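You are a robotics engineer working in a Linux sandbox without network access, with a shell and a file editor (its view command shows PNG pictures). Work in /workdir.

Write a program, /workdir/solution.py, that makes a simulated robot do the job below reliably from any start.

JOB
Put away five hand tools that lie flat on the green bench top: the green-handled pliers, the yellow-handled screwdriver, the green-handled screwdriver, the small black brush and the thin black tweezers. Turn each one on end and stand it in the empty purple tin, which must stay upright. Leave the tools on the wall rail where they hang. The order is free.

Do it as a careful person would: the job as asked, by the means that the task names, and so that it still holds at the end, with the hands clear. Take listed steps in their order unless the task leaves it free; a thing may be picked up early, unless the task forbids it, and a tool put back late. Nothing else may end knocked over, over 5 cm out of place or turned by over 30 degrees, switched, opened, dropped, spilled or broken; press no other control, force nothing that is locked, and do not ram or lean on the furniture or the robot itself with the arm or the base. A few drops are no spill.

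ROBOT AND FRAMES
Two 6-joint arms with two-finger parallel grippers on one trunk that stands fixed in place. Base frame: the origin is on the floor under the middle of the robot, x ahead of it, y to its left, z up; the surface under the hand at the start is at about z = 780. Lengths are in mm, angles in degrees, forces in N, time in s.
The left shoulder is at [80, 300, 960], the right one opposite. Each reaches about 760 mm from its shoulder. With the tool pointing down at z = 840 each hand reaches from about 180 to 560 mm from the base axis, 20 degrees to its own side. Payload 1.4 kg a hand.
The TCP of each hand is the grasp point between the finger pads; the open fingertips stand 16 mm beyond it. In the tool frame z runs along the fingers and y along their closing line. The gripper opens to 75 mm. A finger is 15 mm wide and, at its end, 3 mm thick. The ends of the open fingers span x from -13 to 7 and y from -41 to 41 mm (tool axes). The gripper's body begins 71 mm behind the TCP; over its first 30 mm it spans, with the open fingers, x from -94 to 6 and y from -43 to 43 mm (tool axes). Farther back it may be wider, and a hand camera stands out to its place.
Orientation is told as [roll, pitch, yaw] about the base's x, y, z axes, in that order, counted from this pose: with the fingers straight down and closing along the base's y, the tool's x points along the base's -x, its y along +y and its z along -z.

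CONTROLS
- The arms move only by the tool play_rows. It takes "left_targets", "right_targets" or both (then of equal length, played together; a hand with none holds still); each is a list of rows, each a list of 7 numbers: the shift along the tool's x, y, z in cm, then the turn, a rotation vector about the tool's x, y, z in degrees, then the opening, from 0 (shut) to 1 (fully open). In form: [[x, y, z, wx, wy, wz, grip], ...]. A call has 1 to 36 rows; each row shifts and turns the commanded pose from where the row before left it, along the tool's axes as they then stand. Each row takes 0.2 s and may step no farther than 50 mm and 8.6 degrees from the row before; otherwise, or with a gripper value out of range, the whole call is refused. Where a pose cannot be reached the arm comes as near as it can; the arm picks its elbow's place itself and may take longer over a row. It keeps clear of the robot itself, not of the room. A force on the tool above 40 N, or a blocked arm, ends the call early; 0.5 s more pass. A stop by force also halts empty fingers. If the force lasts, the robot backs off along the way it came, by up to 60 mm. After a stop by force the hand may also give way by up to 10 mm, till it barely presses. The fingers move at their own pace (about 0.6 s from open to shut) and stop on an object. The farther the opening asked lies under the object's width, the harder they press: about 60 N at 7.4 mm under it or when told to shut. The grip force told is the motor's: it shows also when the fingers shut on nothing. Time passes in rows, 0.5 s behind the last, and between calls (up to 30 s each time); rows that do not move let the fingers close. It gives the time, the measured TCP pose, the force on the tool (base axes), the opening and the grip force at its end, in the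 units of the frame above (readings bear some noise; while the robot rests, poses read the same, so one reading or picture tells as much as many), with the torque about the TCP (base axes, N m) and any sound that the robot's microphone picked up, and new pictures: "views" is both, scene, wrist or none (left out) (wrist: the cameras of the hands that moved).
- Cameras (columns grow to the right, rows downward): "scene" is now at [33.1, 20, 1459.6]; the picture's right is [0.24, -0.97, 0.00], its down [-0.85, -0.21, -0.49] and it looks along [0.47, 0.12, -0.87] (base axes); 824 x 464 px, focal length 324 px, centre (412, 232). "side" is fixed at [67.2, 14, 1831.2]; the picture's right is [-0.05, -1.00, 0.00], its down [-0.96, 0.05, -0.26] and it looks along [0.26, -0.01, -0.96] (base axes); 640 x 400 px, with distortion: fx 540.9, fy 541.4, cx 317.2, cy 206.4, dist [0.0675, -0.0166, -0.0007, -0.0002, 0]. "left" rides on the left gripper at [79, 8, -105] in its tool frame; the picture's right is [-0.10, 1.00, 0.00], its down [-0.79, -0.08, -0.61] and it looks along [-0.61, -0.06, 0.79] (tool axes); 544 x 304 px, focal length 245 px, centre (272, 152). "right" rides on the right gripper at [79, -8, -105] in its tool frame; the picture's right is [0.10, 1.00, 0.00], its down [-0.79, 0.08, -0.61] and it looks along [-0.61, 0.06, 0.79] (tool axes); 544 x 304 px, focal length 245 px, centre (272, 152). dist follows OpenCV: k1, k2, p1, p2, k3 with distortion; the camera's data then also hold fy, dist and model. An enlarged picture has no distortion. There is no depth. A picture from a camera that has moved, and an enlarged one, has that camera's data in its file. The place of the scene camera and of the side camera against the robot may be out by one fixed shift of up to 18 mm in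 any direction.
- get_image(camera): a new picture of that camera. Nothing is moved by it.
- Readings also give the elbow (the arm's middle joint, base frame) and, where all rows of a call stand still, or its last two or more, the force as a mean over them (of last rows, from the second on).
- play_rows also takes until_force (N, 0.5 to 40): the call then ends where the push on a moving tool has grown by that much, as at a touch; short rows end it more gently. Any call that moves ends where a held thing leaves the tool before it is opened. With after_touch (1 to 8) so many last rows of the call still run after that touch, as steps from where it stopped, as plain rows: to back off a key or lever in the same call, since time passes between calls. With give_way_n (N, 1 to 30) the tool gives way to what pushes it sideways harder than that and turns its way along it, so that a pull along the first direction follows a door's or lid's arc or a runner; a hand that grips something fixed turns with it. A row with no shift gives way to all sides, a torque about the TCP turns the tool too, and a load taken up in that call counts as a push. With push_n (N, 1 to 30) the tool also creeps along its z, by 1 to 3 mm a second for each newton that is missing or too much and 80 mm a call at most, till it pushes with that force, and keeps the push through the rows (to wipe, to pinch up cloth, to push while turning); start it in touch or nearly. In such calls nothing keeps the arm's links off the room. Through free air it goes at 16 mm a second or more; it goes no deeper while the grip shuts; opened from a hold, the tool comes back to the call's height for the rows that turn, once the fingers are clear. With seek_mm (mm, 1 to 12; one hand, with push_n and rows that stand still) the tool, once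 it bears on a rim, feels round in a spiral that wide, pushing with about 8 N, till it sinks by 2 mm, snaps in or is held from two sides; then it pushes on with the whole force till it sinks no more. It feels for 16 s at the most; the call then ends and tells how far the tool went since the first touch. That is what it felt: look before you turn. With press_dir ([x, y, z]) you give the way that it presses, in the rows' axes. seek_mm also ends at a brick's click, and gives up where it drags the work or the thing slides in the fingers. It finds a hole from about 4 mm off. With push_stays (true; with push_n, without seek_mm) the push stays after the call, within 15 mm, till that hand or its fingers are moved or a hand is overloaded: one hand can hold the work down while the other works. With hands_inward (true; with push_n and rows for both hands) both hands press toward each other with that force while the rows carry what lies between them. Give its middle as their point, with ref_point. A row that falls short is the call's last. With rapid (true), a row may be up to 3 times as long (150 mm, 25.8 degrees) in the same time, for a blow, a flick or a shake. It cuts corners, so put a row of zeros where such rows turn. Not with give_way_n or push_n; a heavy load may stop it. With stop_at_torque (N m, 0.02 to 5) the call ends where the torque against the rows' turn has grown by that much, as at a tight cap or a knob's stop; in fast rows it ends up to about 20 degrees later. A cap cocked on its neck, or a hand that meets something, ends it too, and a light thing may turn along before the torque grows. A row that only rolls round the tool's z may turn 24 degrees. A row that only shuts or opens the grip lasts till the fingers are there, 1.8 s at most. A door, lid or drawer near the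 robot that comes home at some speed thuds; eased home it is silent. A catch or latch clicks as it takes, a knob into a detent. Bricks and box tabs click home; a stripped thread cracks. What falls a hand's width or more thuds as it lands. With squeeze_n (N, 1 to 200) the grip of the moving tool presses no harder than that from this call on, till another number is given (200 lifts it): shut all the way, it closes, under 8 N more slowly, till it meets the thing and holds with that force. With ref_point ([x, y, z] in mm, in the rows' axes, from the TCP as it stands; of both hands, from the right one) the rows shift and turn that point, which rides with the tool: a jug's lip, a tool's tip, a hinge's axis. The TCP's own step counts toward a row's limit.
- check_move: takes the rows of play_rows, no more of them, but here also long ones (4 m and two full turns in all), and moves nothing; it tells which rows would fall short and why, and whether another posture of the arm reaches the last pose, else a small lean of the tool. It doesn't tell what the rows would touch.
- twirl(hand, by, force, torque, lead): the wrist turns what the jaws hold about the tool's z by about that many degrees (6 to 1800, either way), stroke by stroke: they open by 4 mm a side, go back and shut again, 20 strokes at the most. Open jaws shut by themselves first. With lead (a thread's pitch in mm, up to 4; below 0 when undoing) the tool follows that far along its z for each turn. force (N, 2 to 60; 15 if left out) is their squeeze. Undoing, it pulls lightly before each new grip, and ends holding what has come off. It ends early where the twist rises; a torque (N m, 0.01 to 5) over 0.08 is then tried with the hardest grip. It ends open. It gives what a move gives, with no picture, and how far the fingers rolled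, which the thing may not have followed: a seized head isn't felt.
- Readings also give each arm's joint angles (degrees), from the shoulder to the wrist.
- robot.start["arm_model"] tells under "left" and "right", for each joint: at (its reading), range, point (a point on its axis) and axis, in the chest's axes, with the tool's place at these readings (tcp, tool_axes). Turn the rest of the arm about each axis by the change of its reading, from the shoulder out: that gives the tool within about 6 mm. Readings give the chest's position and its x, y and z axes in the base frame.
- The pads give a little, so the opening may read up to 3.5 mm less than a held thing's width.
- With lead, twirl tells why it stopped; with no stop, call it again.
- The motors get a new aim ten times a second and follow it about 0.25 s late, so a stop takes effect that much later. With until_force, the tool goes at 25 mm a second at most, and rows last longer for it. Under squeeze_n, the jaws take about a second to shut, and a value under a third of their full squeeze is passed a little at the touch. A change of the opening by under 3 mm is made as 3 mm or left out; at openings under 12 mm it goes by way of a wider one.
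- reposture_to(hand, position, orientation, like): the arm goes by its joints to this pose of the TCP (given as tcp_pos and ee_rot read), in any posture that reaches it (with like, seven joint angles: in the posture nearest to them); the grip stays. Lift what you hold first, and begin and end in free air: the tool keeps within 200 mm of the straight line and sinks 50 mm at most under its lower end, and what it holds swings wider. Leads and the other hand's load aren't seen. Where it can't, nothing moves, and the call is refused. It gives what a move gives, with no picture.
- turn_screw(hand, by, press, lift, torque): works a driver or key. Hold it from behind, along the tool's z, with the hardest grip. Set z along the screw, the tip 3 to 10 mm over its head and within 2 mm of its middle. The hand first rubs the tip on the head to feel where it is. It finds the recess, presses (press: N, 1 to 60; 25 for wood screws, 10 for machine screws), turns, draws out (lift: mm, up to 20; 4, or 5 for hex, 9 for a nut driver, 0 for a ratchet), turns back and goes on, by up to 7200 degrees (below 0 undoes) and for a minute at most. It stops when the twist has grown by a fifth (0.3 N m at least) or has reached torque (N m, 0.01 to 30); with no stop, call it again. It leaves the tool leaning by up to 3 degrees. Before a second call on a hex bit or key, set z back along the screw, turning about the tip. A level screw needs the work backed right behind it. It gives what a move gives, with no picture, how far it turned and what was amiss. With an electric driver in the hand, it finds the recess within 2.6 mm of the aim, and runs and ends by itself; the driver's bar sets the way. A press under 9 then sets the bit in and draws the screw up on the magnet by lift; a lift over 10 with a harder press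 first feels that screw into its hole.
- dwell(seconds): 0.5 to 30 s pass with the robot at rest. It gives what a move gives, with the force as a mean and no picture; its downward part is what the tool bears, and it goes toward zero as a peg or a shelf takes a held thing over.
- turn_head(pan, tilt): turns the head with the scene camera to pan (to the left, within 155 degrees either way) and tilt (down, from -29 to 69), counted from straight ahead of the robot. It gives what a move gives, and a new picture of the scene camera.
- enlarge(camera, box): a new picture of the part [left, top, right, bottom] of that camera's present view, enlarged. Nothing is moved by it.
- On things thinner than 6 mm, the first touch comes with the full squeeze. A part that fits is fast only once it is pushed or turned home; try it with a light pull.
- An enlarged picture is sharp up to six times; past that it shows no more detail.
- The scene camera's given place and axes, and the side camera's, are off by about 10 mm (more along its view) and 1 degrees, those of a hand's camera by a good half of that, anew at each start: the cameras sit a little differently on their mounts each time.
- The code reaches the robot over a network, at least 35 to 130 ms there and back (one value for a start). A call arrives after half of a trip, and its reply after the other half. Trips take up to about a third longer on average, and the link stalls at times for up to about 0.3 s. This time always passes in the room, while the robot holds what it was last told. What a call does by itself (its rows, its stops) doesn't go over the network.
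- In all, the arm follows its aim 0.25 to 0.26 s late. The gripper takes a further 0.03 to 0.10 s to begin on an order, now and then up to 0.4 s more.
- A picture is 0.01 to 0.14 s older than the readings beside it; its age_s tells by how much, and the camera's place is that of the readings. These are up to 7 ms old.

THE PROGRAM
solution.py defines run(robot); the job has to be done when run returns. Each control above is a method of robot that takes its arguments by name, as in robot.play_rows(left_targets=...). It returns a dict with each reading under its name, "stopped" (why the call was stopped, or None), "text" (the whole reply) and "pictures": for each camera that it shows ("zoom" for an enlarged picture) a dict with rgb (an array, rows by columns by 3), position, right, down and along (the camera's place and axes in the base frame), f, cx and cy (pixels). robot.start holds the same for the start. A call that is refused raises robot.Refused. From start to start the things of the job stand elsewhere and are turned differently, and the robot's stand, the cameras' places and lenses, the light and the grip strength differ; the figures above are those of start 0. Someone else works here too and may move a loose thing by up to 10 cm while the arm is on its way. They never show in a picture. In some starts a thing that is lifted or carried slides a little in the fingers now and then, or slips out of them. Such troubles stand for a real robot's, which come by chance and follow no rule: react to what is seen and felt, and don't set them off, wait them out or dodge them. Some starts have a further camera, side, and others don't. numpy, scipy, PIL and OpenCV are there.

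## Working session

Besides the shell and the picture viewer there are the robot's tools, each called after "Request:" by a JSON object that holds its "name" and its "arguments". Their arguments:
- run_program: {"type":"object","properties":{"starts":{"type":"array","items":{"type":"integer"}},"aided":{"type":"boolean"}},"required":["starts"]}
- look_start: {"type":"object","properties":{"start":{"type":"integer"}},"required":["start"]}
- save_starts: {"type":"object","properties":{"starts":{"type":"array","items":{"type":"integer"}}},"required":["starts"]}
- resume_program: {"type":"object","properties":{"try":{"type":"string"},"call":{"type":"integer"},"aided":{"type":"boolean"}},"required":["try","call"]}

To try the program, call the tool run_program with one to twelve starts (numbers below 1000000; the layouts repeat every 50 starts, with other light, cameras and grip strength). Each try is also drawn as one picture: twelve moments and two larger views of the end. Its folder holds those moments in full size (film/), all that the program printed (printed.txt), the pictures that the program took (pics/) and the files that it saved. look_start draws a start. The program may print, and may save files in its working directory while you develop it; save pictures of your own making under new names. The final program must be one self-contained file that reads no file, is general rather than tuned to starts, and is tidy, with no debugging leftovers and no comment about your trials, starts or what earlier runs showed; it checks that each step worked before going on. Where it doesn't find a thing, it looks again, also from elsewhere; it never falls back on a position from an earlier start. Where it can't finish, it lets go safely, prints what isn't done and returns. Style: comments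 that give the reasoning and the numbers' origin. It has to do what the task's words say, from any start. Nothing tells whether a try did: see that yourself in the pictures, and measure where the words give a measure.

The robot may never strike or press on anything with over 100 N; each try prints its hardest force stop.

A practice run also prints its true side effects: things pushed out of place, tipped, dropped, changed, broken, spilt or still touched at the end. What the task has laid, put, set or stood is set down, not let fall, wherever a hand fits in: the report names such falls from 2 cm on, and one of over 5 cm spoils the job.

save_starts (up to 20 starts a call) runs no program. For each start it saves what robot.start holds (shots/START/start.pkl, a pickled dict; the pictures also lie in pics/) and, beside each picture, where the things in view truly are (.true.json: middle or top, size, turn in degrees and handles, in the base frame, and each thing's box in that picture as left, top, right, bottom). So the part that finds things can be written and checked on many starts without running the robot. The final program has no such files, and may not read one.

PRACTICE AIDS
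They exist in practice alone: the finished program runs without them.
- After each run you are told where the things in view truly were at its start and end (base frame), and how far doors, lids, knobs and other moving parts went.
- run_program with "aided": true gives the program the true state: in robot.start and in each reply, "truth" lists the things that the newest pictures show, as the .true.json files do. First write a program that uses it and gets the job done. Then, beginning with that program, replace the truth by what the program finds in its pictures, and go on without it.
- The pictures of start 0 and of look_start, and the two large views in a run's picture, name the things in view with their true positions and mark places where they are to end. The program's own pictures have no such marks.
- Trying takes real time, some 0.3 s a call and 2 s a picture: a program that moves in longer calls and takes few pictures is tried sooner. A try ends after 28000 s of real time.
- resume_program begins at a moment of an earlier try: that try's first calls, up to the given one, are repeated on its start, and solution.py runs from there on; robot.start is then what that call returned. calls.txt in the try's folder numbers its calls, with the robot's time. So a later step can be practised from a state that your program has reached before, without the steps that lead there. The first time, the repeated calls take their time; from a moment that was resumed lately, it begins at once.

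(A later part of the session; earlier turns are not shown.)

```bash
cd /workdir; cat src/p3*.py src/p4*.py
```

```text
# ---------------------------------------------------------------- the things and how to find them

def bar(colour, *sections, round_=False):
    """Convex pieces between sections (place along the tool, place across it, half width, half height)."""
    angles = np.radians(np.arange(0, 360, 45))
    ring = np.column_stack([np.cos(angles), np.sin(angles)]) if round_ else np.array([(1, 1), (1, -1), (-1, -1), (-1, 1)])
    rings = [np.column_stack([np.full(len(ring), s), ring * (wide, high) + (across, 0)])
             for s, across, wide, high in sections]
    return [(colour, np.vstack(pair)) for pair in zip(rings, rings[1:])]


def mirrored(pieces):
    return pieces + [(colour, corners * (1, -1, 1)) for colour, corners in pieces]


class Tool:
    """A hand tool.  Its frame has x along it from one end, and z up as it lies.

    Outlines were measured in enlarged pictures.  A grip is (place along x,
    width there).  By an end grip it can be stood up, since the rest of it then
    reaches the tin's floor; other grips serve to move it on the bench.  lane is
    where its foot goes in the tin: away from the hand, and to the hand's left."""

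    def __init__(self, name, pieces, axis_height, end_grips, other_grips, lane, rolls=(0, -10, 10, -20, 20, -30, 30)):
        self.name, self.pieces, self.axis_height, self.lane, self.rolls = name, pieces, axis_height, lane, rolls
        self.end_grips, self.grips = end_grips, end_grips + other_grips
        self.corners = np.vstack([corners for _, corners in pieces])
        self.length = self.corners[:, 0].max()
        self.colours = sorted({colour for colour, _ in pieces})
        self.plain = self.colours == ["dark"]
        spine = []
        for _, corners in pieces:
            first, last = (half.mean(axis=0) for half in np.split(corners, 2))
            spine.append(np.linspace(first, last, 2 + int(last[0] - first[0]) // 5))
        self.spine = np.vstack(spine)
        self.place = None       # x, y and heading where it was last seen lying

    def lying(self, x, y, heading):
        """Pose on the bench with its middle at x, y."""
        return frame(turn(Z * heading), (x, y, BENCH + self.axis_height)) @ frame(origin=-X * self.length / 2)

    def solids(self, pose):
        return [carry(pose, corners) for _, corners in self.pieces]


def screwdriver(colour, lane):
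    pieces = (bar("grey", (88, 0, 2, 2), (161, 0, 1.7, 1.7), round_=True)
              + bar(colour, (0, 0, 6, 6), (13, 0, 9, 9), (88, 0, 9, 9), round_=True))
    return Tool(f"{colour}-handled screwdriver", pieces, 9, [(24, 19)], [(48, 19), (78, 18), (108, 4)], lane)


def make_tools():
    """In the order of putting away.

    The pliers are nearly as wide as the tin, so they get it empty.  Then short
    goes before long, so that the fingers pass above what stands in it.  A hand
    that leans to the side would twist the flat pliers against the bench."""
    tweezers = mirrored(bar("dark", (0, 0.8, 1, 4), (120, 4.8, 1, 4)))
    brush = (bar("dull", (0, 0, 5.5, 4), (100, 0, 5.5, 4)) + bar("dull", (115, 0, 11, 4), (140, 0, 11, 4))
             + bar("white", (100, 0, 9.5, 4), (115, 0, 9.5, 4)))
    pliers = (bar("grey", (0, 0, 2.5, 3), (29, 0, 8.5, 4.5), (43, 0, 7, 4.5))
              + mirrored(bar("grey", (43, 3, 3, 2.5), (59, 14, 3, 2.5)))
              + mirrored(bar("green", *[(s, y, 5.5, 5.5) for s, y in
                                        ((59, 14), (85, 22.5), (112, 25.5), (132, 24), (145, 20.5))], round_=True)))
    return [Tool("pliers", pliers, 5.5, [(28, 17)], [], (-6, 0), rolls=(0,)),
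            Tool("tweezers", tweezers, 4, [(13, 3), (107, 5)], [(40, 4), (80, 5)], (-18, 0)),
            Tool("brush", brush, 5.5, [(20, 11), (108, 19)], [(50, 11), (80, 11)], (-20, 0)),
            screwdriver("green", (-22, 8)), screwdriver("yellow", (-22, -8))]


class Outline:
    """Scores poses of a tool by the colours that its outline covers in a picture."""

    def __init__(self, tool, view, around, margin, before=None):
        """before: an older picture of the same camera; what had the colour already is no evidence."""
        self.tool, self.view = tool, view
        pixels = view.project(carry(around, tool.corners))
        depth = np.linalg.norm(carry(around, X * tool.length / 2) - view.pose[:3, 3])
        self.scale = view.lens[0, 0] / depth
        self.corner = np.clip(pixels.min(axis=0) - margin * self.scale, 0, np.array(view.shape[::-1]) - 2).astype(int)
        end = np.clip(pixels.max(axis=0) + margin * self.scale, self.corner + 2, view.shape[::-1]).astype(int)
        window = np.s_[self.corner[1]:end[1], self.corner[0]:end[0]]
        self.open, self.bench = view.open[window], view.colours["bench"][window]
        self.votes = []
        for colour in tool.colours:
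            votes = np.where(view.colours[colour][window], 1.0, np.where(self.bench, -1.0, -0.2))
            if before is not None:
                warp = view.lens @ view.read[:3, :3].T @ before.read[:3, :3] @ np.linalg.inv(before.lens)
                old = cv2.warpPerspective(before.colours[colour].astype(np.uint8), warp, view.shape[::-1])
                votes[(votes > 0) & (old[window] > 0)] = 0
            self.votes.append((votes * self.open).astype(np.float32))
        self.splits = np.cumsum([len(corners) for _, corners in tool.pieces])[:-1]

    def masks(self, pose):
        pixels = np.rint(8 * (self.view.project(carry(pose, self.tool.corners)) - self.corner)).astype(np.int32)
        masks = [np.zeros(self.open.shape, np.uint8) for _ in self.votes]
        for (colour, _), corners in zip(self.tool.pieces, np.split(pixels, self.splits)):
            cv2.fillConvexPoly(masks[self.tool.colours.index(colour)], cv2.convexHull(corners), 1, shift=3)
        return masks

    def score(self, pose):
        """Area that agrees less area that does not, in square millimetres."""
        return sum(cv2.mean(votes, mask)[0] * cv2.countNonZero(mask)
                   for votes, mask in zip(self.votes, self.masks(pose))) / self.scale ** 2

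    def tally(self, pose):
        """Areas within the outline that speak for and against the pose."""
        votes = np.concatenate([votes[mask > 0] for votes, mask in zip(self.votes, self.masks(pose))])
        return (votes > 0).sum() / self.scale ** 2, (votes < 0).sum() / self.scale ** 2

    def likeness(self, pose):
        """From 0 to 1: every colour fills its place and stops at its edge."""
        masks = self.masks(pose)
        outside = ~grow(np.any(masks, axis=0), round(self.scale) + 1) & self.open
        shares = []
        for votes, mask in zip(self.votes, masks):
            body, rim = (mask > 0) & self.open, grow(mask, round(3 * self.scale) + 2) & outside
            if body.sum() > 12 and rim.any():
                shares.append(grow(votes > 0, 1)[body].mean() * (1 - votes[rim].mean()) / 2)
        shown = self.view.sample(self.view.open, carry(pose, self.tool.spine)).mean()
        return float(np.prod(shares) ** (1 / len(shares)) * min(1, shown / 0.3)) if shares else 0.0


def slide_to_ends(tool, view, place):
    """Slides a thin black tool's place along it, so that it ends where the black does."""
    stations = np.arange(-30, tool.length + 30)
    points = carry(tool.lying(*place), [(s, y, z) for s in stations for z in (-3, 3) for y in range(-7, 8)])
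    black = view.sample(view.colours["dark"], points).reshape(len(stations), 2, -1).any(axis=2).all(axis=1)
    shown = view.sample(view.open, points).reshape(len(stations), -1).all(axis=1)
    slides = np.arange(-30, 31)
    fits = np.convolve(shown * np.where(black, 1, -1), np.ones(int(tool.length)), "valid") - 0.1 * np.abs(slides)
    return place + slides[fits.argmax()] * (turn(Z * place[2]) @ X)


def settle_tool(tool, view, place, reach=4.0):
    """Refines a place (x, y, heading) on the bench; gives it with its likeness."""
    outline = Outline(tool, view, tool.lying(*place), 30 + 4 * reach)
    along, across, _ = turn(Z * place[2]).T
    steps = [across, Z, across + 0.9 * Z, across - 0.9 * Z] + [along] * (not tool.plain)
    place, _ = climb(lambda p: outline.score(tool.lying(*p)), place, reach * np.array(steps), 5)
    if tool.plain:      # its area says little about where it ends
        place = slide_to_ends(tool, view, place)
        place, _ = climb(lambda p: outline.score(tool.lying(*p)), place, steps, 3)
    return place, outline.likeness(tool.lying(*place))


def search_tool(tool, view, cell=2):
    """The likeliest place of a tool in a picture and its likeness: a sweep of top views, then the outline."""
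    height = BENCH + tool.axis_height
    plans = {c: view.plan(view.colours[c] & view.open, height, cell) for c in (*tool.colours, "bench")}
    if tool.plain:      # with no colour of its own, it is told from hose and seam by ending
        dark = plans["dark"] > 0.2
        _, labels, boxes, _ = cv2.connectedComponentsWithStats((dark & ~grow(grow(dark, -6), 8)).astype(np.uint8))
        plans["dark"] *= (np.hypot(*boxes[:, 2:4].T) * cell < 1.4 * tool.length)[labels]
    half = int(tool.length / 2 + 14) // cell
    best = np.zeros(plans["bench"].shape, np.float32)
    headings = np.zeros(best.shape)
    for heading in range(0, 360, 5):
        pose = frame(turn(Z * heading)) @ frame(origin=-X * tool.length / 2)
        stamps = {c: np.zeros((2 * half + 1,) * 2, np.uint8) for c in tool.colours}
        for colour, corners in tool.pieces:
            cells = np.rint(8 * (carry(pose, corners)[:, 1::-1] / cell + half)).astype(np.int32)
            cv2.fillConvexPoly(stamps[colour], cv2.convexHull(cells), 1, shift=3)
        whole = np.any(list(stamps.values()), axis=0)
        stamps["bench"] = grow(whole, 4) & ~grow(whole, 2)
        shares = {c: np.maximum(0, cv2.filter2D(plans[c], -1, stamp / stamp.sum(), borderType=cv2.BORDER_CONSTANT))
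                  for c, stamp in stamps.items()}
        fit = shares.pop("bench") * np.prod(list(shares.values()), axis=0) ** (1 / len(tool.colours))
        headings[fit > best] = heading
        best = np.maximum(best, fit)
    found = []
    for _ in range(4):
        i, j = np.unravel_index(best.argmax(), best.shape)
        best[max(0, i - 12):i + 13, max(0, j - 12):j + 13] = 0
        found += [settle_tool(tool, view, (NEAR + cell * i, cell * j - SIDE, headings[i, j] + flip)) for flip in (0, 180)]
    return max(found, key=lambda f: f[1])


def circle(centre, radius, height, count=48):
    angles = np.linspace(0, 2 * np.pi, count, endpoint=False)
    return np.column_stack([centre[0] + radius * np.cos(angles), centre[1] + radius * np.sin(angles),
                            np.full(count, height)])


def search_tin(view):
    """Middle of the upright, open purple tin, or None: a bright ring at rim height on a purple wall."""
    bright = view.plan(view.colours["white"] & view.open, RIM)
    radius = np.hypot(*np.ogrid[-50:51, -50:51])
    band = (TIN_RADIUS + TIN_BORE) / 2
    ring, inside = np.abs(radius - band) < 1.6, np.abs(radius - band + 6) < 1.6
    fit = cv2.filter2D(bright, -1, ring / ring.sum() - inside / inside.sum())
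    light = blur(view.rgb.min(axis=2), 0.8)

    def contrast(centre):
        """The rim is the bright line between its two edges."""
        rim, inner, outer = (ndimage.map_coordinates(light, view.project(circle(centre, band + r, RIM, 120)).T[::-1], order=1)
                             for r in (0, -3, 3))
        return np.clip(2 * rim - inner - outer, -150, 300).mean()

    for _ in range(4):
        _, top, _, (j, i) = cv2.minMaxLoc(fit)
        if top < 0.3:
            break
        fit[max(0, i - 20):i + 21, max(0, j - 20):j + 21] = 0
        centre, _ = climb(contrast, (NEAR + i, j - SIDE), np.eye(2))
        wall = np.vstack([circle(centre, TIN_RADIUS, BENCH + h) for h in range(10, 100, 10)])
        facing = (wall[:, :2] - centre) @ unit(view.pose[:2, 3] - centre) > 0.4 * TIN_RADIUS
        shown = view.sample(view.open, wall[facing])
        if view.sample(view.colours["purple"], wall[facing][shown]).sum() >= 0.25 * shown.sum():
            return centre
    return None


# ---------------------------------------------------------------- what stands in the way

CELL = 4                                # side of the obstacle map's cells
LEVELS = np.arange(CELL / 2, 132, CELL)  # nothing within reach is much taller than the tin
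CELL_X, CELL_Y = np.mgrid[NEAR:FAR:CELL, -SIDE:SIDE:CELL]


def heights(sights):
    """Height of what stands on each cell: a column ends where some camera sees bare bench through it."""
    standing, height = np.ones(CELL_X.shape, bool), np.zeros(CELL_X.shape)
    sights = [(view, grow(clear, -1).astype(np.float32)) for view, clear in sights]
    for level in LEVELS:
        for view, clear in sights:
            standing &= view.plan(clear, BENCH + level, CELL) < 0.9
        height[standing] = level + CELL / 2
    return height


class Room:
    """Distances to the things on the bench, the tin among them."""

    def __init__(self, height, front, tin, stocked):
        self.front, self.tin, self.stocked = front, tin, stocked
        # Shiny faces mirror the bench and come out too small, so everything is widened by a cell.
        height = ndimage.grey_dilation(np.where(CELL_X > front + 16, height, 0), 3)
        self.distance = CELL * (ndimage.distance_transform_edt(LEVELS[:, None, None] > height) - 0.5)

    def gaps(self, points, tin=True):
        x, y, z = points.T
        cells = np.rint([(z - BENCH - LEVELS[0]) / CELL, (x - NEAR) / CELL, (y + SIDE) / CELL]).astype(int)
        gaps = self.distance[tuple(np.clip(cells, 0, np.array(self.distance.shape)[:, None] - 1))]
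        gaps = gaps + np.maximum(0, z - BENCH - LEVELS[-1])
        # Beyond the map's height: the robot's own stand, the wall, and the tall gear in the far corners.
        gaps = np.min([gaps, np.maximum(x - NEAR, z - 1020), FAR - x, np.maximum(470 - x, 440 - np.abs(y))], axis=0)
        if tin:
            radius = np.hypot(x - self.tin[0], y - self.tin[1])
            gaps = np.minimum(gaps, np.maximum(radius - TIN_RADIUS, z - RIM))
            if self.stocked:    # leaning tools stand out by up to 20 mm sideways and 45 mm upward
                gaps = np.minimum(gaps, np.max([radius - TIN_RADIUS - 20, z - RIM - 45, RIM - z], axis=0))
        return gaps


@cache
def hand_points(opening):
    """Points through the hand's solids, and how much less room each needs than the body does.

    Aiming errors grow with the distance from the fingertips, which the hand camera guides."""
    points = np.vstack([np.linspace(a, b, 2 + int(np.linalg.norm(a - b) / 8))
                        for corners in hand_solids(opening) for a, b in itertools.combinations(corners, 2)])
    points = points[np.unique(np.rint(points / 6), axis=0, return_index=True)[1]]
    return points, np.clip(6 + points[:, 2] / 10, 0, 6)


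def clearance(room, chain, q, hand, opening, load=(), tin=True):
    """Least gap of the hand, the wrist and the points of a load (in the tool frame) to anything."""
    points, allowance = hand_points(opening)
    placed = carry(hand, points)
    gap = min((room.gaps(placed, tin) + allowance).min(), placed[points[:, 2] < -40, 2].min() - BENCH)
    wrist = chain.skeleton(q)[2:]
    gap = min(gap, room.gaps(wrist).min() - 36, wrist[:, 2].min() - BENCH - 36)       # the motors' radius
    if len(load):
        placed = carry(hand, load)
        gap = min(gap, room.gaps(placed, tin).min(), placed[:, 2].min() - BENCH)
    return gap


def arm_solids(chain, q, hand, opening):
    """The hand and the arm's links as convex solids in the base frame."""
    cube = np.array(list(itertools.product((-42, 42), repeat=3)))
    joints = chain.skeleton(q)
    return ([carry(hand, corners) for corners in hand_solids(opening)]
            + [np.vstack([a + cube, b + cube]) for a, b in zip(joints, joints[1:])])


def crowding(gap):
    """Cost of a gap: none from 20 mm up, steep below the 8 mm that the hand may be out by."""
    return np.inf if gap < 1 else max(0, 20 - gap) / 8 + max(0, 8 - gap) ** 1.5


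# ---------------------------------------------------------------- choosing grips and poses

PAD = np.array([1.0, 0.0, 10.0])        # middle of the fingertips' rounding, 6 mm from their end
LEAN = 13                               # a tool let go at this lean falls to the far rim
HOVER = 70
RAISING = np.array([0, -0.6, -0.7, 0.5, 0, 0])      # a turn of the joints that lifts the hand


class Grip:
    """How a hand holds a tool.  held is the tool's pose in the hand's frame.

    With sense 1 the tool's x runs toward the hand camera.  tilt leans the hand
    along the tool, away from the camera's side, and roll leans it sideways."""

    def __init__(self, side, tool, along, width, sense, tilt, roll):
        self.side, self.tool, self.along, self.width, self.sense = side, tool, along, width, sense
        self.opening = max(width, 10) + (26 if roll == 0 else 16)
        # A hand that leans sideways stands on one finger, and sinks as that finger closes.
        self.sink = (self.opening - width) / 2 * np.sin(np.radians(abs(roll)))
        axes = turn(X * roll) @ np.diag([sense, -sense, -1.0]) @ turn(Y * tilt)
        pad = np.array([along, 0, 6 - tool.axis_height + (width / 2 + 2) * np.sin(np.radians(abs(roll)))])
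        self.on_tool = frame(axes, pad - axes @ PAD)
        self.held = np.linalg.inv(self.on_tool)
        self.tilt, self.roll = tilt, roll

    def hand(self, place):
        return self.tool.lying(*place) @ self.on_tool

    @property
    def foot(self):
        """The end that goes into the tin, in the hand's frame."""
        return carry(self.held, X * self.tool.length * (self.sense > 0))

    def upright(self, foot, azimuth):
        """Hand pose that has the tool's foot at a point, its top leaning the way the hand points."""
        down = self.sense * self.held[:3, 0]
        across = unit(Y - down * down[1])
        wanted = turn(Z * azimuth) @ turn(Y * LEAN) @ np.column_stack([-Z, Y, X])
        axes = wanted @ np.column_stack([down, across, cross(down, across)]).T
        return frame(axes, foot - axes @ self.foot)


class Planner:
    """Picks the cheapest of many candidates.  Costs add up crowding, awkward angles and earlier failures."""

    def __init__(self, calibration, room, failures):
        self.calibration, self.room, self.failures = calibration, room, failures
        self.approaches = {}

    def cost(self, side, hand, opening, load=(), tin=True):
        q = self.calibration.joints(side, hand)
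        if q is None:
            return np.inf
        return crowding(clearance(self.room, self.calibration.chains[side], q, hand, opening, load, tin))

    def raised(self, side, hand, height):
        """The pose higher up, pointing outward no more than the wrist's limit and the reach ask for."""
        outward = hand[:3, 3] - self.calibration.chains[side].points[0]
        for pitch in range(0, 32, 2):
            pose = frame(turn(pitch * unit(cross(outward, Z))) @ hand[:3, :3], hand[:3, 3] + Z * height)
            if self.calibration.joints(side, pose) is not None:
                return pose
        return None

    def grip_cost(self, grip, place, failures=None):
        hand = shifted(grip.hand(place), Z * grip.sink)
        cost = self.cost(grip.side, hand, grip.opening)
        if cost < np.inf:
            # The tool may turn out to lie a little farther off, and the hand has to get above it.
            farther = shifted(hand, 10 * unit((hand[:3, 3] - self.calibration.chains[grip.side].points[0]) * (1, 1, 0)))
            hover = self.raised(grip.side, hand, HOVER)
            if self.calibration.joints(grip.side, farther, 8) is None or hover is None:
                return np.inf
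            cost += self.cost(grip.side, hover, 75) / 2
        return cost + (grip.roll / 14) ** 2 + sum(
            2 + (old.sense == grip.sense) + (old.tilt == grip.tilt) + (old.roll == grip.roll)
            for old in (self.failures if failures is None else failures) if (old.tool, old.side, old.along) == (grip.tool, grip.side, grip.along))

    def in_tin(self, grip, azimuth, lane, height):
        """Hand pose with the foot in a lane.  At the mouth the foot keeps nearer the middle, clear of the rim."""
        share = np.interp(height, (FLOOR + 30, RIM), (1, 0.6))
        offset = turn(Z * azimuth)[:2, :2] @ lane * share
        return grip.upright(np.array([*(self.room.tin + offset), height]), azimuth)

    def deepest(self, grip, azimuth, lane):
        """Lowest height of the foot at which the fingers stay 5 mm above the rim."""
        points = carry(self.in_tin(grip, azimuth, lane, FLOOR), hand_points(grip.width + 16)[0])
        over_rim = np.abs(np.hypot(*(points[:, :2] - self.room.tin).T) - TIN_RADIUS + 2) < 9
        return FLOOR + RIM + 5 - points[over_rim, 2].min()

    def approach(self, grip):
        """Cost and azimuth of the best way to the tin: somewhat from the side, so that the head sees it."""
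        x, y = self.room.tin - self.calibration.chains[grip.side].points[0, :2]
        outward, inward = np.degrees(np.arctan2(y, x)), 1 if grip.side == "right" else -1
        options = []
        for swing in range(-30, 50, 10):
            azimuth = outward + inward * swing
            poses = [self.in_tin(grip, azimuth, grip.tool.lane, height) for height in (FLOOR, RIM + 65)]
            cost = sum(self.cost(grip.side, pose, grip.width + 16, tin=False) for pose in poses)
            roomy = all(self.calibration.joints(grip.side, shifted(pose, 15 * unit(np.array([x, y, 0]))), 8) is not None
                        for pose in poses)
            options.append((cost + abs(swing - 20) / 20 + 3 * (not roomy), azimuth))
        return min(options)

    def standing_grip(self, tool, place, rolls):
        """Cost and the best grip for standing a tool up from a place.  A tilt keeps the hand off the rim."""
        best = np.inf, None
        for side, (rank, (along, width)), tilt, roll in itertools.product(
                self.calibration.chains, enumerate(tool.end_grips), (20, 10, 0), rolls):
            grip = Grip(side, tool, along, width, 1 if along < tool.length / 2 else -1, tilt, roll)
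            cost = self.grip_cost(grip, place) + rank + (20 - tilt) / 10
            if cost < best[0]:
                key = side, tool, along, tilt
                if key not in self.approaches:
                    self.approaches[key] = self.approach(grip)[0]
                if cost + self.approaches[key] < best[0]:
                    best = cost + self.approaches[key], grip
        return best

    def showing(self, grip, azimuth, overview):
        """A pose near the tin in which the head sees the held tool against bare bench, and the tin as well."""
        chain, inward = self.calibration.chains[grip.side], 1 if grip.side == "right" else -1
        spine = carry(grip.held, grip.tool.spine)
        weights = 1 + 2 * (np.linalg.norm(spine - grip.foot, axis=1) < 30)      # the foot matters most
        backdrop, best = grow(overview.bare, -8), (np.inf, None)
        for x, y, height, swing in itertools.product(range(-240, 1, 40), range(-160, 161, 40), (BENCH + 60, RIM + 30), (0, 20)):
            hand = grip.upright(np.array([*(self.room.tin + (x, y)), height]), azimuth + inward * swing)
            cost = np.hypot(x, y) / 100 + swing / 40 + self.cost(grip.side, hand, grip.width, spine)
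            points = carry(hand, spine)
            if cost + 8 * np.average(~overview.sample(backdrop, points), weights=weights) < best[0]:
                free = ~overview.draw(arm_solids(chain, self.calibration.joints(grip.side, hand), hand, grip.width))
                cost += 8 * np.average(~overview.sample(backdrop & free, points), weights=weights)
                cost += 3 * (~overview.sample(free, circle(self.room.tin, TIN_RADIUS + 15, RIM))).mean()
                best = min(best, (cost, hand), key=lambda option: option[0])
        return best[1]

    def route(self, side, start, goal, opening, load=()):
        """Joint path between two postures, arched as high as it takes to pass everything."""
        chain = self.calibration.chains[side]
        share = np.linspace(0, 1, 25)[:, None]
        options = []
        for arch in (0, 10, 20, 30, 45):
            path = start + (goal - start) * share + arch * np.sin(np.pi * share) ** 0.6 * RAISING
            path = np.clip(path, np.minimum(chain.low + 5, start), np.maximum(chain.high - 5, start))
            gaps = np.array([clearance(self.room, chain, q, self.calibration.hand(side, q), opening, load) for q in path])
            # On the way the arm trails its aim, so it wants 30 mm; at the ends it has what it has.
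            wanted = np.minimum(30, np.minimum(gaps[0] + 100 * share[:, 0], gaps[-1] + 100 * share[::-1, 0]))
            options.append((max(0, (wanted - gaps).max()) + arch / 10, arch, path))
            if options[-1][0] < arch / 10 + 1:
                break
        return min(options)[2][1:]

    def free_places(self, tool):
        """Places where a tool would lie well within the bench with 20 mm round it, nearest first."""
        places = []
        for place in itertools.product(range(270, 500, 30), range(-300, 330, 30), range(0, 360, 30)):
            points = carry(tool.lying(*place), tool.spine)
            if points[:, 0].min() > self.room.front + 40 and self.room.gaps(points).min() > 20:
                places.append(place)
        return sorted(places, key=lambda p: np.hypot(*(p[:2] - tool.place[:2])) + abs((p[2] - tool.place[2] + 180) % 360 - 180))

    def fetch(self, tool):
        """Cost, grip and goal for moving a tool to where it can be stood up from."""
        grips = [Grip(side, tool, along, width, sense, tilt, roll) for side, (along, width), sense, tilt, roll in
                 itertools.product(self.calibration.chains, tool.grips, (1, -1), range(-40, 30, 10), tool.rolls)]
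        costs = [self.grip_cost(grip, tool.place) + abs(grip.tilt) / 30 + abs(grip.along - tool.length / 2) / 60
                 + 2 * (grip.width < 5) for grip in grips]
        ranked = [(costs[i], grips[i]) for i in np.argsort(costs)[:12] if costs[i] < np.inf]
        best = np.inf, None, None
        for rank, place in enumerate(self.free_places(tool)[:300]):
            for cost, grip in ranked:
                cost += rank / 100 + self.cost(grip.side, grip.hand(place), grip.opening)
                if cost < best[0] and self.raised(grip.side, grip.hand(place), HOVER) is not None:
                    cost += self.standing_grip(tool, place, (0,))[0]
                    if cost < best[0]:
                        best = cost, grip, place
                    break
        return best
```

```bash
cd /workdir; cat src/p5*.py src/p6*.py
```

```text
# ---------------------------------------------------------------- moving an arm

# Postures, alike for both arms since their joints are mirrored.
PARKED = np.array([-50, 5, 75, 70, 90, 0.0])        # out to the side, clear of the head's sight
READY = np.array([10, 15, 75, 70, 90, 0.0])         # high over the bench
# Postures for calibrating: the hand camera sees the bench, and every joint goes through its working range.
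SURVEY = np.array([[0, 22, 78, 72, 90, 0], [12, 38, 54, 74, 72, 95], [22, 30, 74, 68, 112, -100],
                   [45, 26, 74, 70, 90, 0], [60, 30, 76, 46, 140, -85], [32, 22, 88, 30, 70, 95]], float)
FRICTION = np.array([0.1, 0.7, 0.7, 0.3, 0.3, 0.2])     # how far each joint stops short of its aim


class Arm:
    """Rows move the commanded pose, not the measured one, so the arm keeps track of its own aim."""

    def __init__(self, robot, readings, calibration, side):
        self.robot, self.readings, self.calibration, self.side = robot, readings, calibration, side
        self.chain = calibration.chains[side]
        self.aim, self.slack, self.opening, self.lost = self.q, np.zeros(6), 75, False

    @property
    def q(self):
        return np.array(self.readings[f"{self.side}_joint angles"])[self.chain.real]

    @property
    def pose(self):
        return self.calibration.hand(self.side, self.q)

    @property
    def width(self):
        return self.readings[f"{self.side}_grip_width"]

    def play(self, rows, **options):
        """Gives the reason why the rows were stopped, or None."""
        rows = [[float(value) for value in row] for row in rows]
        for first in range(0, len(rows), 36):
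            reply = self.robot.play_rows(**{f"{self.side}_targets": rows[first:first + 36]}, **options)
            self.readings.update(reply)
            if reply["stopped"]:
                break
        # After a stop, or a row that fell short, the robot aims where the hand has got to.
        if reply["stopped"] or np.abs(self.aim - self.q).max() > 8:
            self.aim, self.slack = self.q, np.zeros(6)
        return reply["stopped"]

    def follow(self, path, pace=1.0, opening=None, **options):
        """Goes through joint readings, at up to pace times 40 mm and 7 degrees a row."""
        aims = [self.aim]
        for step in np.diff([self.q, *path], axis=0):
            slack = np.where(np.abs(step) > 0.08, FRICTION * np.sign(step), self.slack)
            aims.append(aims[-1] + step + slack - self.slack)
            self.slack = slack
        aims = np.vstack([aims[0]] + [np.linspace(a, b, 2 + int(np.abs(b - a).max() / 3))[1:] for a, b in zip(aims, aims[1:])])

        def steps(joints):
            poses = [self.chain.forward(q) for q in joints]
            moves = [np.linalg.inv(a) @ b for a, b in zip(poses, poses[1:])]
            return np.array([[*move[:3, 3] / 10, *rotation_vector(move[:3, :3])] for move in moves])

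        sizes = np.linalg.norm(steps(aims).reshape(-1, 2, 3), axis=2) / (4 * pace, 7 * pace)
        progress = np.concatenate([[0], np.cumsum(sizes.max(axis=1) + 1e-6)])
        marks = np.linspace(0, progress[-1], 2 + int(progress[-1]))
        rows = steps(np.column_stack([np.interp(marks, progress, joint) for joint in aims.T]))
        opening = self.opening if opening is None else opening
        grips = np.linspace(self.opening, opening, len(rows) + 1)[1:] / 75
        self.aim, self.opening = aims[-1], opening
        return self.play([*np.column_stack([rows, grips]), [0] * 6 + [opening / 75]], **options)

    def travel(self, path, pace=1.0):
        """A move through free air, which nothing should stop."""
        stopped = self.follow(path, pace)
        if stopped or np.abs(self.q - path[-1]).max() > 7:
            raise Trouble(f"the {self.side} arm did not get there: {stopped or 'out of reach'}")

    def joints(self, pose):
        q = None if pose is None else self.calibration.joints(self.side, pose, margin=2)
        if q is None:
            raise Trouble(f"a pose is out of the {self.side} arm's reach")
        return q

    def line(self, pose):
        """Joint path along which the hand goes straight to a pose."""
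        start = self.pose
        shift, spin = pose[:3, 3] - start[:3, 3], rotation_vector(pose[:3, :3] @ start[:3, :3].T)
        path = [self.calibration.joints(self.side, frame(turn(spin * t) @ start[:3, :3], start[:3, 3] + shift * t), margin=0)
                for t in np.linspace(0, 1, 2 + int(np.linalg.norm(shift) / 15))[1:-1]]
        return [q for q in path if q is not None] + [self.joints(pose)]

    def settle(self, pose, within=2.0):
        """Makes up for what the soft joints left over."""
        for _ in range(3):
            miss = np.linalg.inv(pose) @ self.pose
            if np.linalg.norm(miss[:3, 3]) < within and np.linalg.norm(rotation_vector(miss[:3, :3])) < within:
                break
            self.travel([self.joints(pose)])

    def set_opening(self, opening):
        self.opening = opening
        return self.play([[0] * 6 + [opening / 75]] * 2)

    def picture(self):
        """The hand camera's view, with the fingers masked."""
        view = View(self.robot.get_image(camera=self.side)["pictures"][self.side])
        self.calibration.mounts.setdefault(self.side, np.linalg.inv(self.chain.forward(self.q)) @ view.read)
        view.pose = self.calibration.mount(self.side)
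        # Until the fingertips have been found, the camera's place on the hand is unsure by some 20 pixels.
        view.open = ~grow(view.draw(hand_solids(round(self.width))[:-2]), 5 if self.side in self.calibration.tips else 22)
        view.pose = self.pose @ view.pose
        return view


# ---------------------------------------------------------------- the job

ATTEMPTS = 4
SURE = 0.7      # likeness from which a tool counts as found; hose, seam and boards stay under it


def box(xs, ys, zs=(BENCH,)):
    return np.array(list(itertools.product(xs, ys, zs)), float)


def tin_solid(tin, wider=0, higher=0):
    return np.vstack([circle(tin, TIN_RADIUS + wider, height) for height in (BENCH, RIM + higher)])


class Job:
    def __init__(self, robot):
        self.robot, self.calibration = robot, Calibration(robot.start)
        readings = dict(robot.start)
        self.arms = {side: Arm(robot, readings, self.calibration, side) for side in ("left", "right")}
        self.tools, self.stood, self.failures = make_tools(), [], []
        self.head = self.first = self.overview = self.clutter = self.height = self.front = self.tin = self.planner = None

    # ------------------------------------------------------------ looking

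    def look(self, points):
        """An enlarged picture from the head that holds the points."""
        pixels = np.clip(self.head.project(points), 0, self.head.shape[::-1])
        corners = [int(value) for value in (*pixels.min(axis=0), *pixels.max(axis=0))]
        view = View(self.robot.enlarge(camera="scene", box=corners)["pictures"]["zoom"])
        view.pose = self.calibration.head(view.read)
        return view

    def look_over(self):
        """Always the same part of the picture, so that pixels can be compared."""
        self.overview = self.look(box((200, 800), (-420, 420)))

    def look_past(self, arm, points):
        view = self.look(points)
        view.open = ~grow(view.draw(arm_solids(arm.chain, arm.q, arm.pose, round(arm.width))), round(view.lens[0, 0] / 120))
        return view

    def sweep(self, arm):
        """Pictures of the bench from an arm's survey postures, with their joint readings."""
        shots = []
        arm.travel([READY])
        for posture in SURVEY:
            arm.travel([posture])
            shots.append((arm.q, arm.picture()))
        arm.travel([READY, PARKED])
        return shots

    def survey(self):
        """Calibrates both arms and maps what stands on the bench."""
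        for arm in self.arms.values():
            arm.travel([*arm.line(shifted(arm.pose, 90 * Z)), PARKED])
        self.head = View(self.robot.turn_head(pan=0, tilt=58)["pictures"]["scene"])
        tiles = [self.look(box(xs, ys)) for xs in ((170, 460), (440, 800)) for ys in ((-20, SIDE), (-SIDE, 20))]
        self.calibration.chart(tiles)
        shots = {side: self.sweep(arm) for side, arm in self.arms.items()}
        for side in self.arms:
            if sum(self.calibration.learn(side, q, view, rough=True) for q, view in shots[side]) < 2:
                raise Trouble(f"the {side} hand's pictures do not match the head's")
            self.calibration.find_fingertips(side, [view for _, view in shots[side]])
        self.calibration.chart(tiles)
        views = list(tiles)
        for side in self.arms:
            for q, view in shots[side]:
                view.pose = self.calibration.hand(side, q) @ self.calibration.mount(side)
                views.append(view)
        self.height = heights([(view, view.bare & view.open) for view in views])
        self.look_over()
        self.first = self.overview
        self.front = NEAR + np.argmax(self.first.plan(self.first.bare)[:, 200:-200].mean(axis=1) > 0.5)

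    def find_tin(self):
        self.tin = search_tin(self.overview)
        if self.tin is None:
            for arm in self.arms.values():
                found = [tin for tin in (search_tin(view) for _, view in self.sweep(arm)) if tin is not None]
                if len(found) > 1:
                    self.tin = np.median(found, axis=0)
                    return
            raise Trouble("no upright purple tin is to be seen")

    def find_tools(self):
        """Updates the places of all tools, also of those that should be in the tin by now.

        The plainest tools go first and are then masked: the brush's handle would pass for the tweezers."""
        view = self.overview
        view.open = ~view.draw([tin_solid(self.tin, 20 * bool(self.stood), 45 * bool(self.stood))])
        if self.clutter is not None:
            view.open &= ~self.clutter
        for tool in sorted(self.tools, key=lambda t: (t.plain, "dull" in t.colours, len(t.pieces) < 4)):
            place, likeness = (None, 0) if tool.place is None else settle_tool(tool, view, tool.place)
            if likeness < SURE + 0.1 and (tool not in self.stood[:-1] or len(self.stood) == len(self.tools)):
                place, likeness = search_tool(tool, view)
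            tool.place = place if likeness > SURE else None
            if tool.place is not None:
                view.open &= ~grow(view.draw(tool.solids(tool.lying(*place))), 3)
                if tool in self.stood:
                    self.stood.remove(tool)
        if self.clutter is None and all(tool.place is not None for tool in self.tools):
            self.clutter = ~view.bare & view.open       # whatever else lies there is never a tool later on

    def find_from_hands(self, tool):
        """The head cannot see behind tall things, so the hands look from both sides."""
        for arm in self.arms.values():
            found = []
            for _, view in self.sweep(arm):
                others = [s for t in self.tools if t.place is not None for s in t.solids(t.lying(*t.place))]
                view.open &= ~grow(view.draw(others + [tin_solid(self.tin, 20, 45)]), 3)
                found.append(search_tool(tool, view))
            for (a, one), (b, other) in itertools.combinations(found, 2):
                if min(one, other) > SURE - 0.1 and np.hypot(*(a - b)[:2]) < 12:
                    tool.place = a if one > other else b
                    return
        raise Trouble(f"the {tool.name} cannot be found")

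    def map_room(self, tool):
        """Plans with the bench as it is now, less the tool that is to be taken."""
        view = self.overview
        target = grow(view.draw(tool.solids(tool.lying(*tool.place))), 4)
        self.height[np.hypot(CELL_X - self.tin[0], CELL_Y - self.tin[1]) < TIN_RADIUS + 10] = 0
        # What has come to a new place is known from the head alone, so it counts as tall as it could be.
        new = grow(grow(self.first.bare & ~view.bare & ~view.draw([tin_solid(self.tin, 25, 50)]), -2), 8)
        height = np.where(view.plan(new, BENCH, CELL) > 0.5, np.inf, self.height)
        height = np.minimum(height, heights([(view, view.bare | target)]))
        self.planner = Planner(self.calibration, Room(height, self.front, self.tin, bool(self.stood)), self.failures)

    # ------------------------------------------------------------ taking up and laying down

    def go(self, arm, q, grip=None):
        load = () if grip is None else carry(grip.held, grip.tool.spine)
        arm.travel(self.planner.route(arm.side, arm.q, q, round(arm.width), load), pace=1 if grip is None else 0.7)

    def go_upright(self, arm, hand, levels):
        """Straight up or down, through heights above a pose."""
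        arm.travel([arm.joints(self.planner.raised(arm.side, hand, level)) for level in levels], pace=0.4)

    def sight(self, arm, tool, learn):
        """Corrects the tool's place from the hand camera, whose errors are the fingers' own."""
        view = arm.picture()
        if learn and self.calibration.learn(arm.side, arm.q, view, rough=False):
            view.pose = arm.pose @ self.calibration.mount(arm.side)
        place, likeness = settle_tool(tool, view, tool.place, 6 if learn else 3)
        moved = np.hypot(*(place - tool.place)[:2]) > 25 or abs(place[2] - tool.place[2]) > 15
        if likeness < SURE - 0.2 or moved:
            raise Trouble(f"the {tool.name} is not where it was")
        tool.place = place

    def touch_down(self, arm, hand):
        """Sets the fingertips on the bench.  Aiming 5 mm too deep presses with some 3 N, the joints being soft."""
        for _ in range(2):
            stopped = arm.follow(arm.line(shifted(hand, -5 * Z)), pace=0.2, until_force=10)
            if arm.pose[2, 3] - hand[2, 3] < 4:
                return
        if arm.pose[2, 3] - hand[2, 3] > 7:
            raise Trouble(f"the fingers did not reach the bench: {stopped or 'they stay above it'}")

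    def take(self, grip):
        arm, tool = self.arms[grip.side], grip.tool
        arm.travel([READY])
        hover = self.planner.raised(arm.side, grip.hand(tool.place), HOVER)
        self.go(arm, arm.joints(hover))
        self.sight(arm, tool, learn=True)
        arm.set_opening(grip.opening)
        self.go_upright(arm, grip.hand(tool.place), (HOVER - 10, 40, 22))
        self.sight(arm, tool, learn=False)
        hand = shifted(grip.hand(tool.place), Z * grip.sink)
        arm.settle(self.planner.raised(arm.side, hand, 18))
        self.touch_down(arm, hand)
        # Closing in two steps centres the tool gently, and gives a leaning hand time to sink.
        arm.follow([arm.joints(shifted(arm.pose, -Z * grip.sink))], pace=0.05, opening=max(grip.width + 6, 13))
        arm.set_opening(0)
        arm.lost = False
        if abs(arm.width + 1.5 - grip.width) > 5:
            raise Trouble(f"the fingers closed to {arm.width:.0f} mm on the {tool.name}")
        self.go_upright(arm, grip.hand(tool.place), (15, 30, 50, HOVER))

    def lay_down(self, grip, place):
        arm, hand = self.arms[grip.side], grip.hand(place)
        self.go(arm, arm.joints(self.planner.raised(arm.side, hand, HOVER)), grip)
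        self.go_upright(arm, hand, (50, 35, 20))
        self.touch_down(arm, hand)
        arm.follow([arm.joints(shifted(arm.pose, Z * grip.sink))], pace=0.05, opening=grip.width + 14)
        grip.tool.place = np.array(place, float)
        self.go_upright(arm, hand, (15, 30, 50, HOVER))

    # ------------------------------------------------------------ standing a tool in the tin

    def examine(self, arm, grip):
        """Measures how the tool hangs in the fingers; it may have swung or slid on the way."""
        tool, hand = grip.tool, arm.pose
        ends = carry(hand @ grip.held, [0 * X, tool.length * X])
        view = self.look_past(arm, np.vstack([end + box((-50, 50), (-50, 50), (0,)) for end in ends]))
        far = Outline(tool, view, hand @ grip.held, 90, before=self.overview)
        # The hand camera tells a skew from a slide, which the head cannot; but black is lost against the room.
        near = Outline(tool, arm.picture(), hand @ grip.held, 40) if {"green", "yellow"} & set(tool.colours) else None
        pad = frame(origin=PAD)

        def held(x):
            """x: the hand's own error; the tool's swing between the pads, its skew, and its slides."""
            return pad @ nudge((0, x[6], x[7], 0, x[3], x[4])) @ np.linalg.inv(pad) @ grip.held @ frame(origin=x[5] * X)

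        def score(x):
            seen = far.score(shifted(hand @ held(x), x[:3])) + (near.score(hand @ held(x)) if near else 0)
            return seen - 8 * np.sum((x / (3, 3, 3, 15, 4, 8, 1, 3)) ** 2)

        unit_steps = np.eye(8)
        start = max((swing * unit_steps[3] + slide * unit_steps[5] for swing in range(-44, 45, 2) for slide in (-14, 0, 14)), key=score)
        steps = [*(unit_steps * (3, 3, 3, 2, 2, 4, 1, 2))]
        steps += [3 * unit_steps[shift] + angle * unit_steps[spin] for shift in (0, 1) for spin in (3, 4) for angle in (-1.4, 1.4)]
        x, _ = climb(score, start, steps, 3)
        pose = shifted(hand @ held(x), x[:3])
        agree, disagree = far.tally(pose)
        if agree < max(100, disagree):
            raise Trouble(f"the {tool.name} is not seen in the hand")
        grip.held = np.linalg.inv(hand) @ pose

    def check_tin(self, arm):
        """Someone may have moved the tin; tells whether it is where the plan has it."""
        view = self.look_past(arm, tin_solid(self.tin, 110))
        tin = search_tin(view)
        if tin is None:
            if view.sample(view.open, circle(self.tin, TIN_RADIUS, RIM)).mean() < 0.6:
                return True         # the arm is in the way, and it was seen a moment ago
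            raise Trouble("the tin is not to be seen")
        moved = np.linalg.norm(tin - self.tin)
        self.tin = self.planner.room.tin = tin
        return moved < 8

    def lower(self, arm, grip, azimuth, lane):
        """Lowers the tool till it meets something; gives how far its foot then is above where it should get."""
        bottom = max(FLOOR - 3, self.planner.deepest(grip, azimuth, lane))
        mouth = self.planner.in_tin(grip, azimuth, lane, RIM + 12)
        arm.travel(arm.line(mouth), pace=0.4)
        arm.settle(mouth)
        for height in np.linspace(RIM + 12, bottom, 5)[1:]:
            for _ in range(2):      # the joints' friction alone may trip the stop once
                arm.follow(arm.line(self.planner.in_tin(grip, azimuth, lane, height)), pace=0.2, until_force=7)
                foot = carry(arm.pose, grip.foot)[2]
                if foot < height + 5:
                    break
            else:
                break
        return foot - bottom

    def stand(self, grip):
        arm, tool = self.arms[grip.side], grip.tool
        self.go(arm, arm.joints(self.planner.showing(grip, self.planner.approach(grip)[1], self.overview)), grip)
        self.examine(arm, grip)
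        self.check_tin(arm)
        for _ in range(3):
            cost, azimuth = self.planner.approach(grip)
            if cost == np.inf:
                raise Trouble(f"the {tool.name} hangs so that it cannot be put in")
            self.go(arm, arm.joints(self.planner.in_tin(grip, azimuth, tool.lane, RIM + 65)), grip)
            if self.check_tin(arm):
                break
        else:
            raise Trouble("the tin keeps moving")
        # The room left beside the tool sets how far to the sides other lanes may be tried.
        aside = (TIN_BORE - tool.corners[:, 1].max()) / 3 + 4
        for shift in ((0, 0), (4, aside), (4, -aside), (12, 0)):
            lane = np.add(tool.lane, shift)
            if self.lower(arm, grip, azimuth, lane) < 14:
                break
            arm.travel(arm.line(self.planner.in_tin(grip, azimuth, lane, RIM + 25)), pace=0.4)
        else:
            raise Trouble(f"the {tool.name} does not go down to the tin's floor")
        arm.set_opening(grip.width + 16)
        self.stood.append(tool)
        tool.place, self.planner.room.stocked = None, True
        back = shifted(arm.pose, -50 * arm.pose[:3, 2] + 15 * Z)
        arm.travel(arm.line(back), pace=0.3)
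        arm.travel(arm.line(shifted(back, 60 * Z)), pace=0.6)

    # ------------------------------------------------------------ the whole

    def let_go(self, grip):
        """After a mishap: gets the hand free and high, and puts down what it may still hold."""
        arm, tool = self.arms[grip.side], grip.tool
        foot = carry(arm.pose, grip.foot)
        shut, over_tin = arm.opening == 0, np.linalg.norm(foot[:2] - self.tin) < TIN_BORE and foot[2] < arm.pose[2, 3] - 60
        if shut and arm.pose[2, 3] < BENCH + 30:
            arm.set_opening(grip.opening)
        rise = max(BENCH + 90 - arm.pose[2, 3], (RIM + 50 - foot[2]) * over_tin)
        if rise > 5:
            arm.follow(arm.line(self.planner.raised(arm.side, arm.pose, rise)), pace=0.4)
        if arm.opening == 0 and (arm.width > grip.width / 2 or (grip.width < 8 and not arm.lost)):
            for place in self.planner.free_places(tool):
                if self.planner.grip_cost(grip, place, failures=()) < 1 + (grip.roll / 14) ** 2:
                    return self.lay_down(grip, place)
        elif shut and over_tin:
            self.stood.append(tool)     # it slipped out over the tin; the next look tells if it lies outside

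    def withdraw(self, arm):
        if np.abs(arm.q - PARKED).max() > 10:
            self.go(arm, READY)
            arm.travel([PARKED])
        arm.set_opening(75)

    def put_away(self, tool):
        """One attempt: stands the tool in the tin, or else brings it to where that can be done."""
        if tool.place is None:
            self.find_from_hands(tool)
        self.map_room(tool)
        cost, grip = self.planner.standing_grip(tool, tool.place, tool.rolls)
        goal = None
        if cost > 5:
            fetch = self.planner.fetch(tool)
            if fetch[0] + 3 < cost:
                _, grip, goal = fetch
        if grip is None:
            raise Trouble(f"there is no room to get at the {tool.name}")
        try:
            self.take(grip)
            if goal is None:
                self.stand(grip)
            else:
                self.lay_down(grip, goal)
        except Trouble:
            self.failures.append(grip)
            self.let_go(grip)
            raise
        finally:
            self.withdraw(self.arms[grip.side])

    def work(self):
        self.survey()
        attempts = dict.fromkeys(self.tools, 0)
        for _ in range(ATTEMPTS * len(self.tools) + 1):
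            self.find_tin()
            self.find_tools()
            waiting = [tool for tool in self.tools if tool not in self.stood and attempts[tool] < ATTEMPTS]
            if not waiting:
                return
            attempts[waiting[0]] += 1
            try:
                self.put_away(waiting[0])
            except Trouble as trouble:
                print(f"Looking again: {trouble}.")
            self.look_over()


def run(robot):
    job = Job(robot)
    try:
        job.work()
    except Trouble as trouble:
        print(f"Stopped: {trouble}.")
    for tool in job.tools:
        if tool not in job.stood:
            print(f"Not done: {tool.name} not in the tin.")
```

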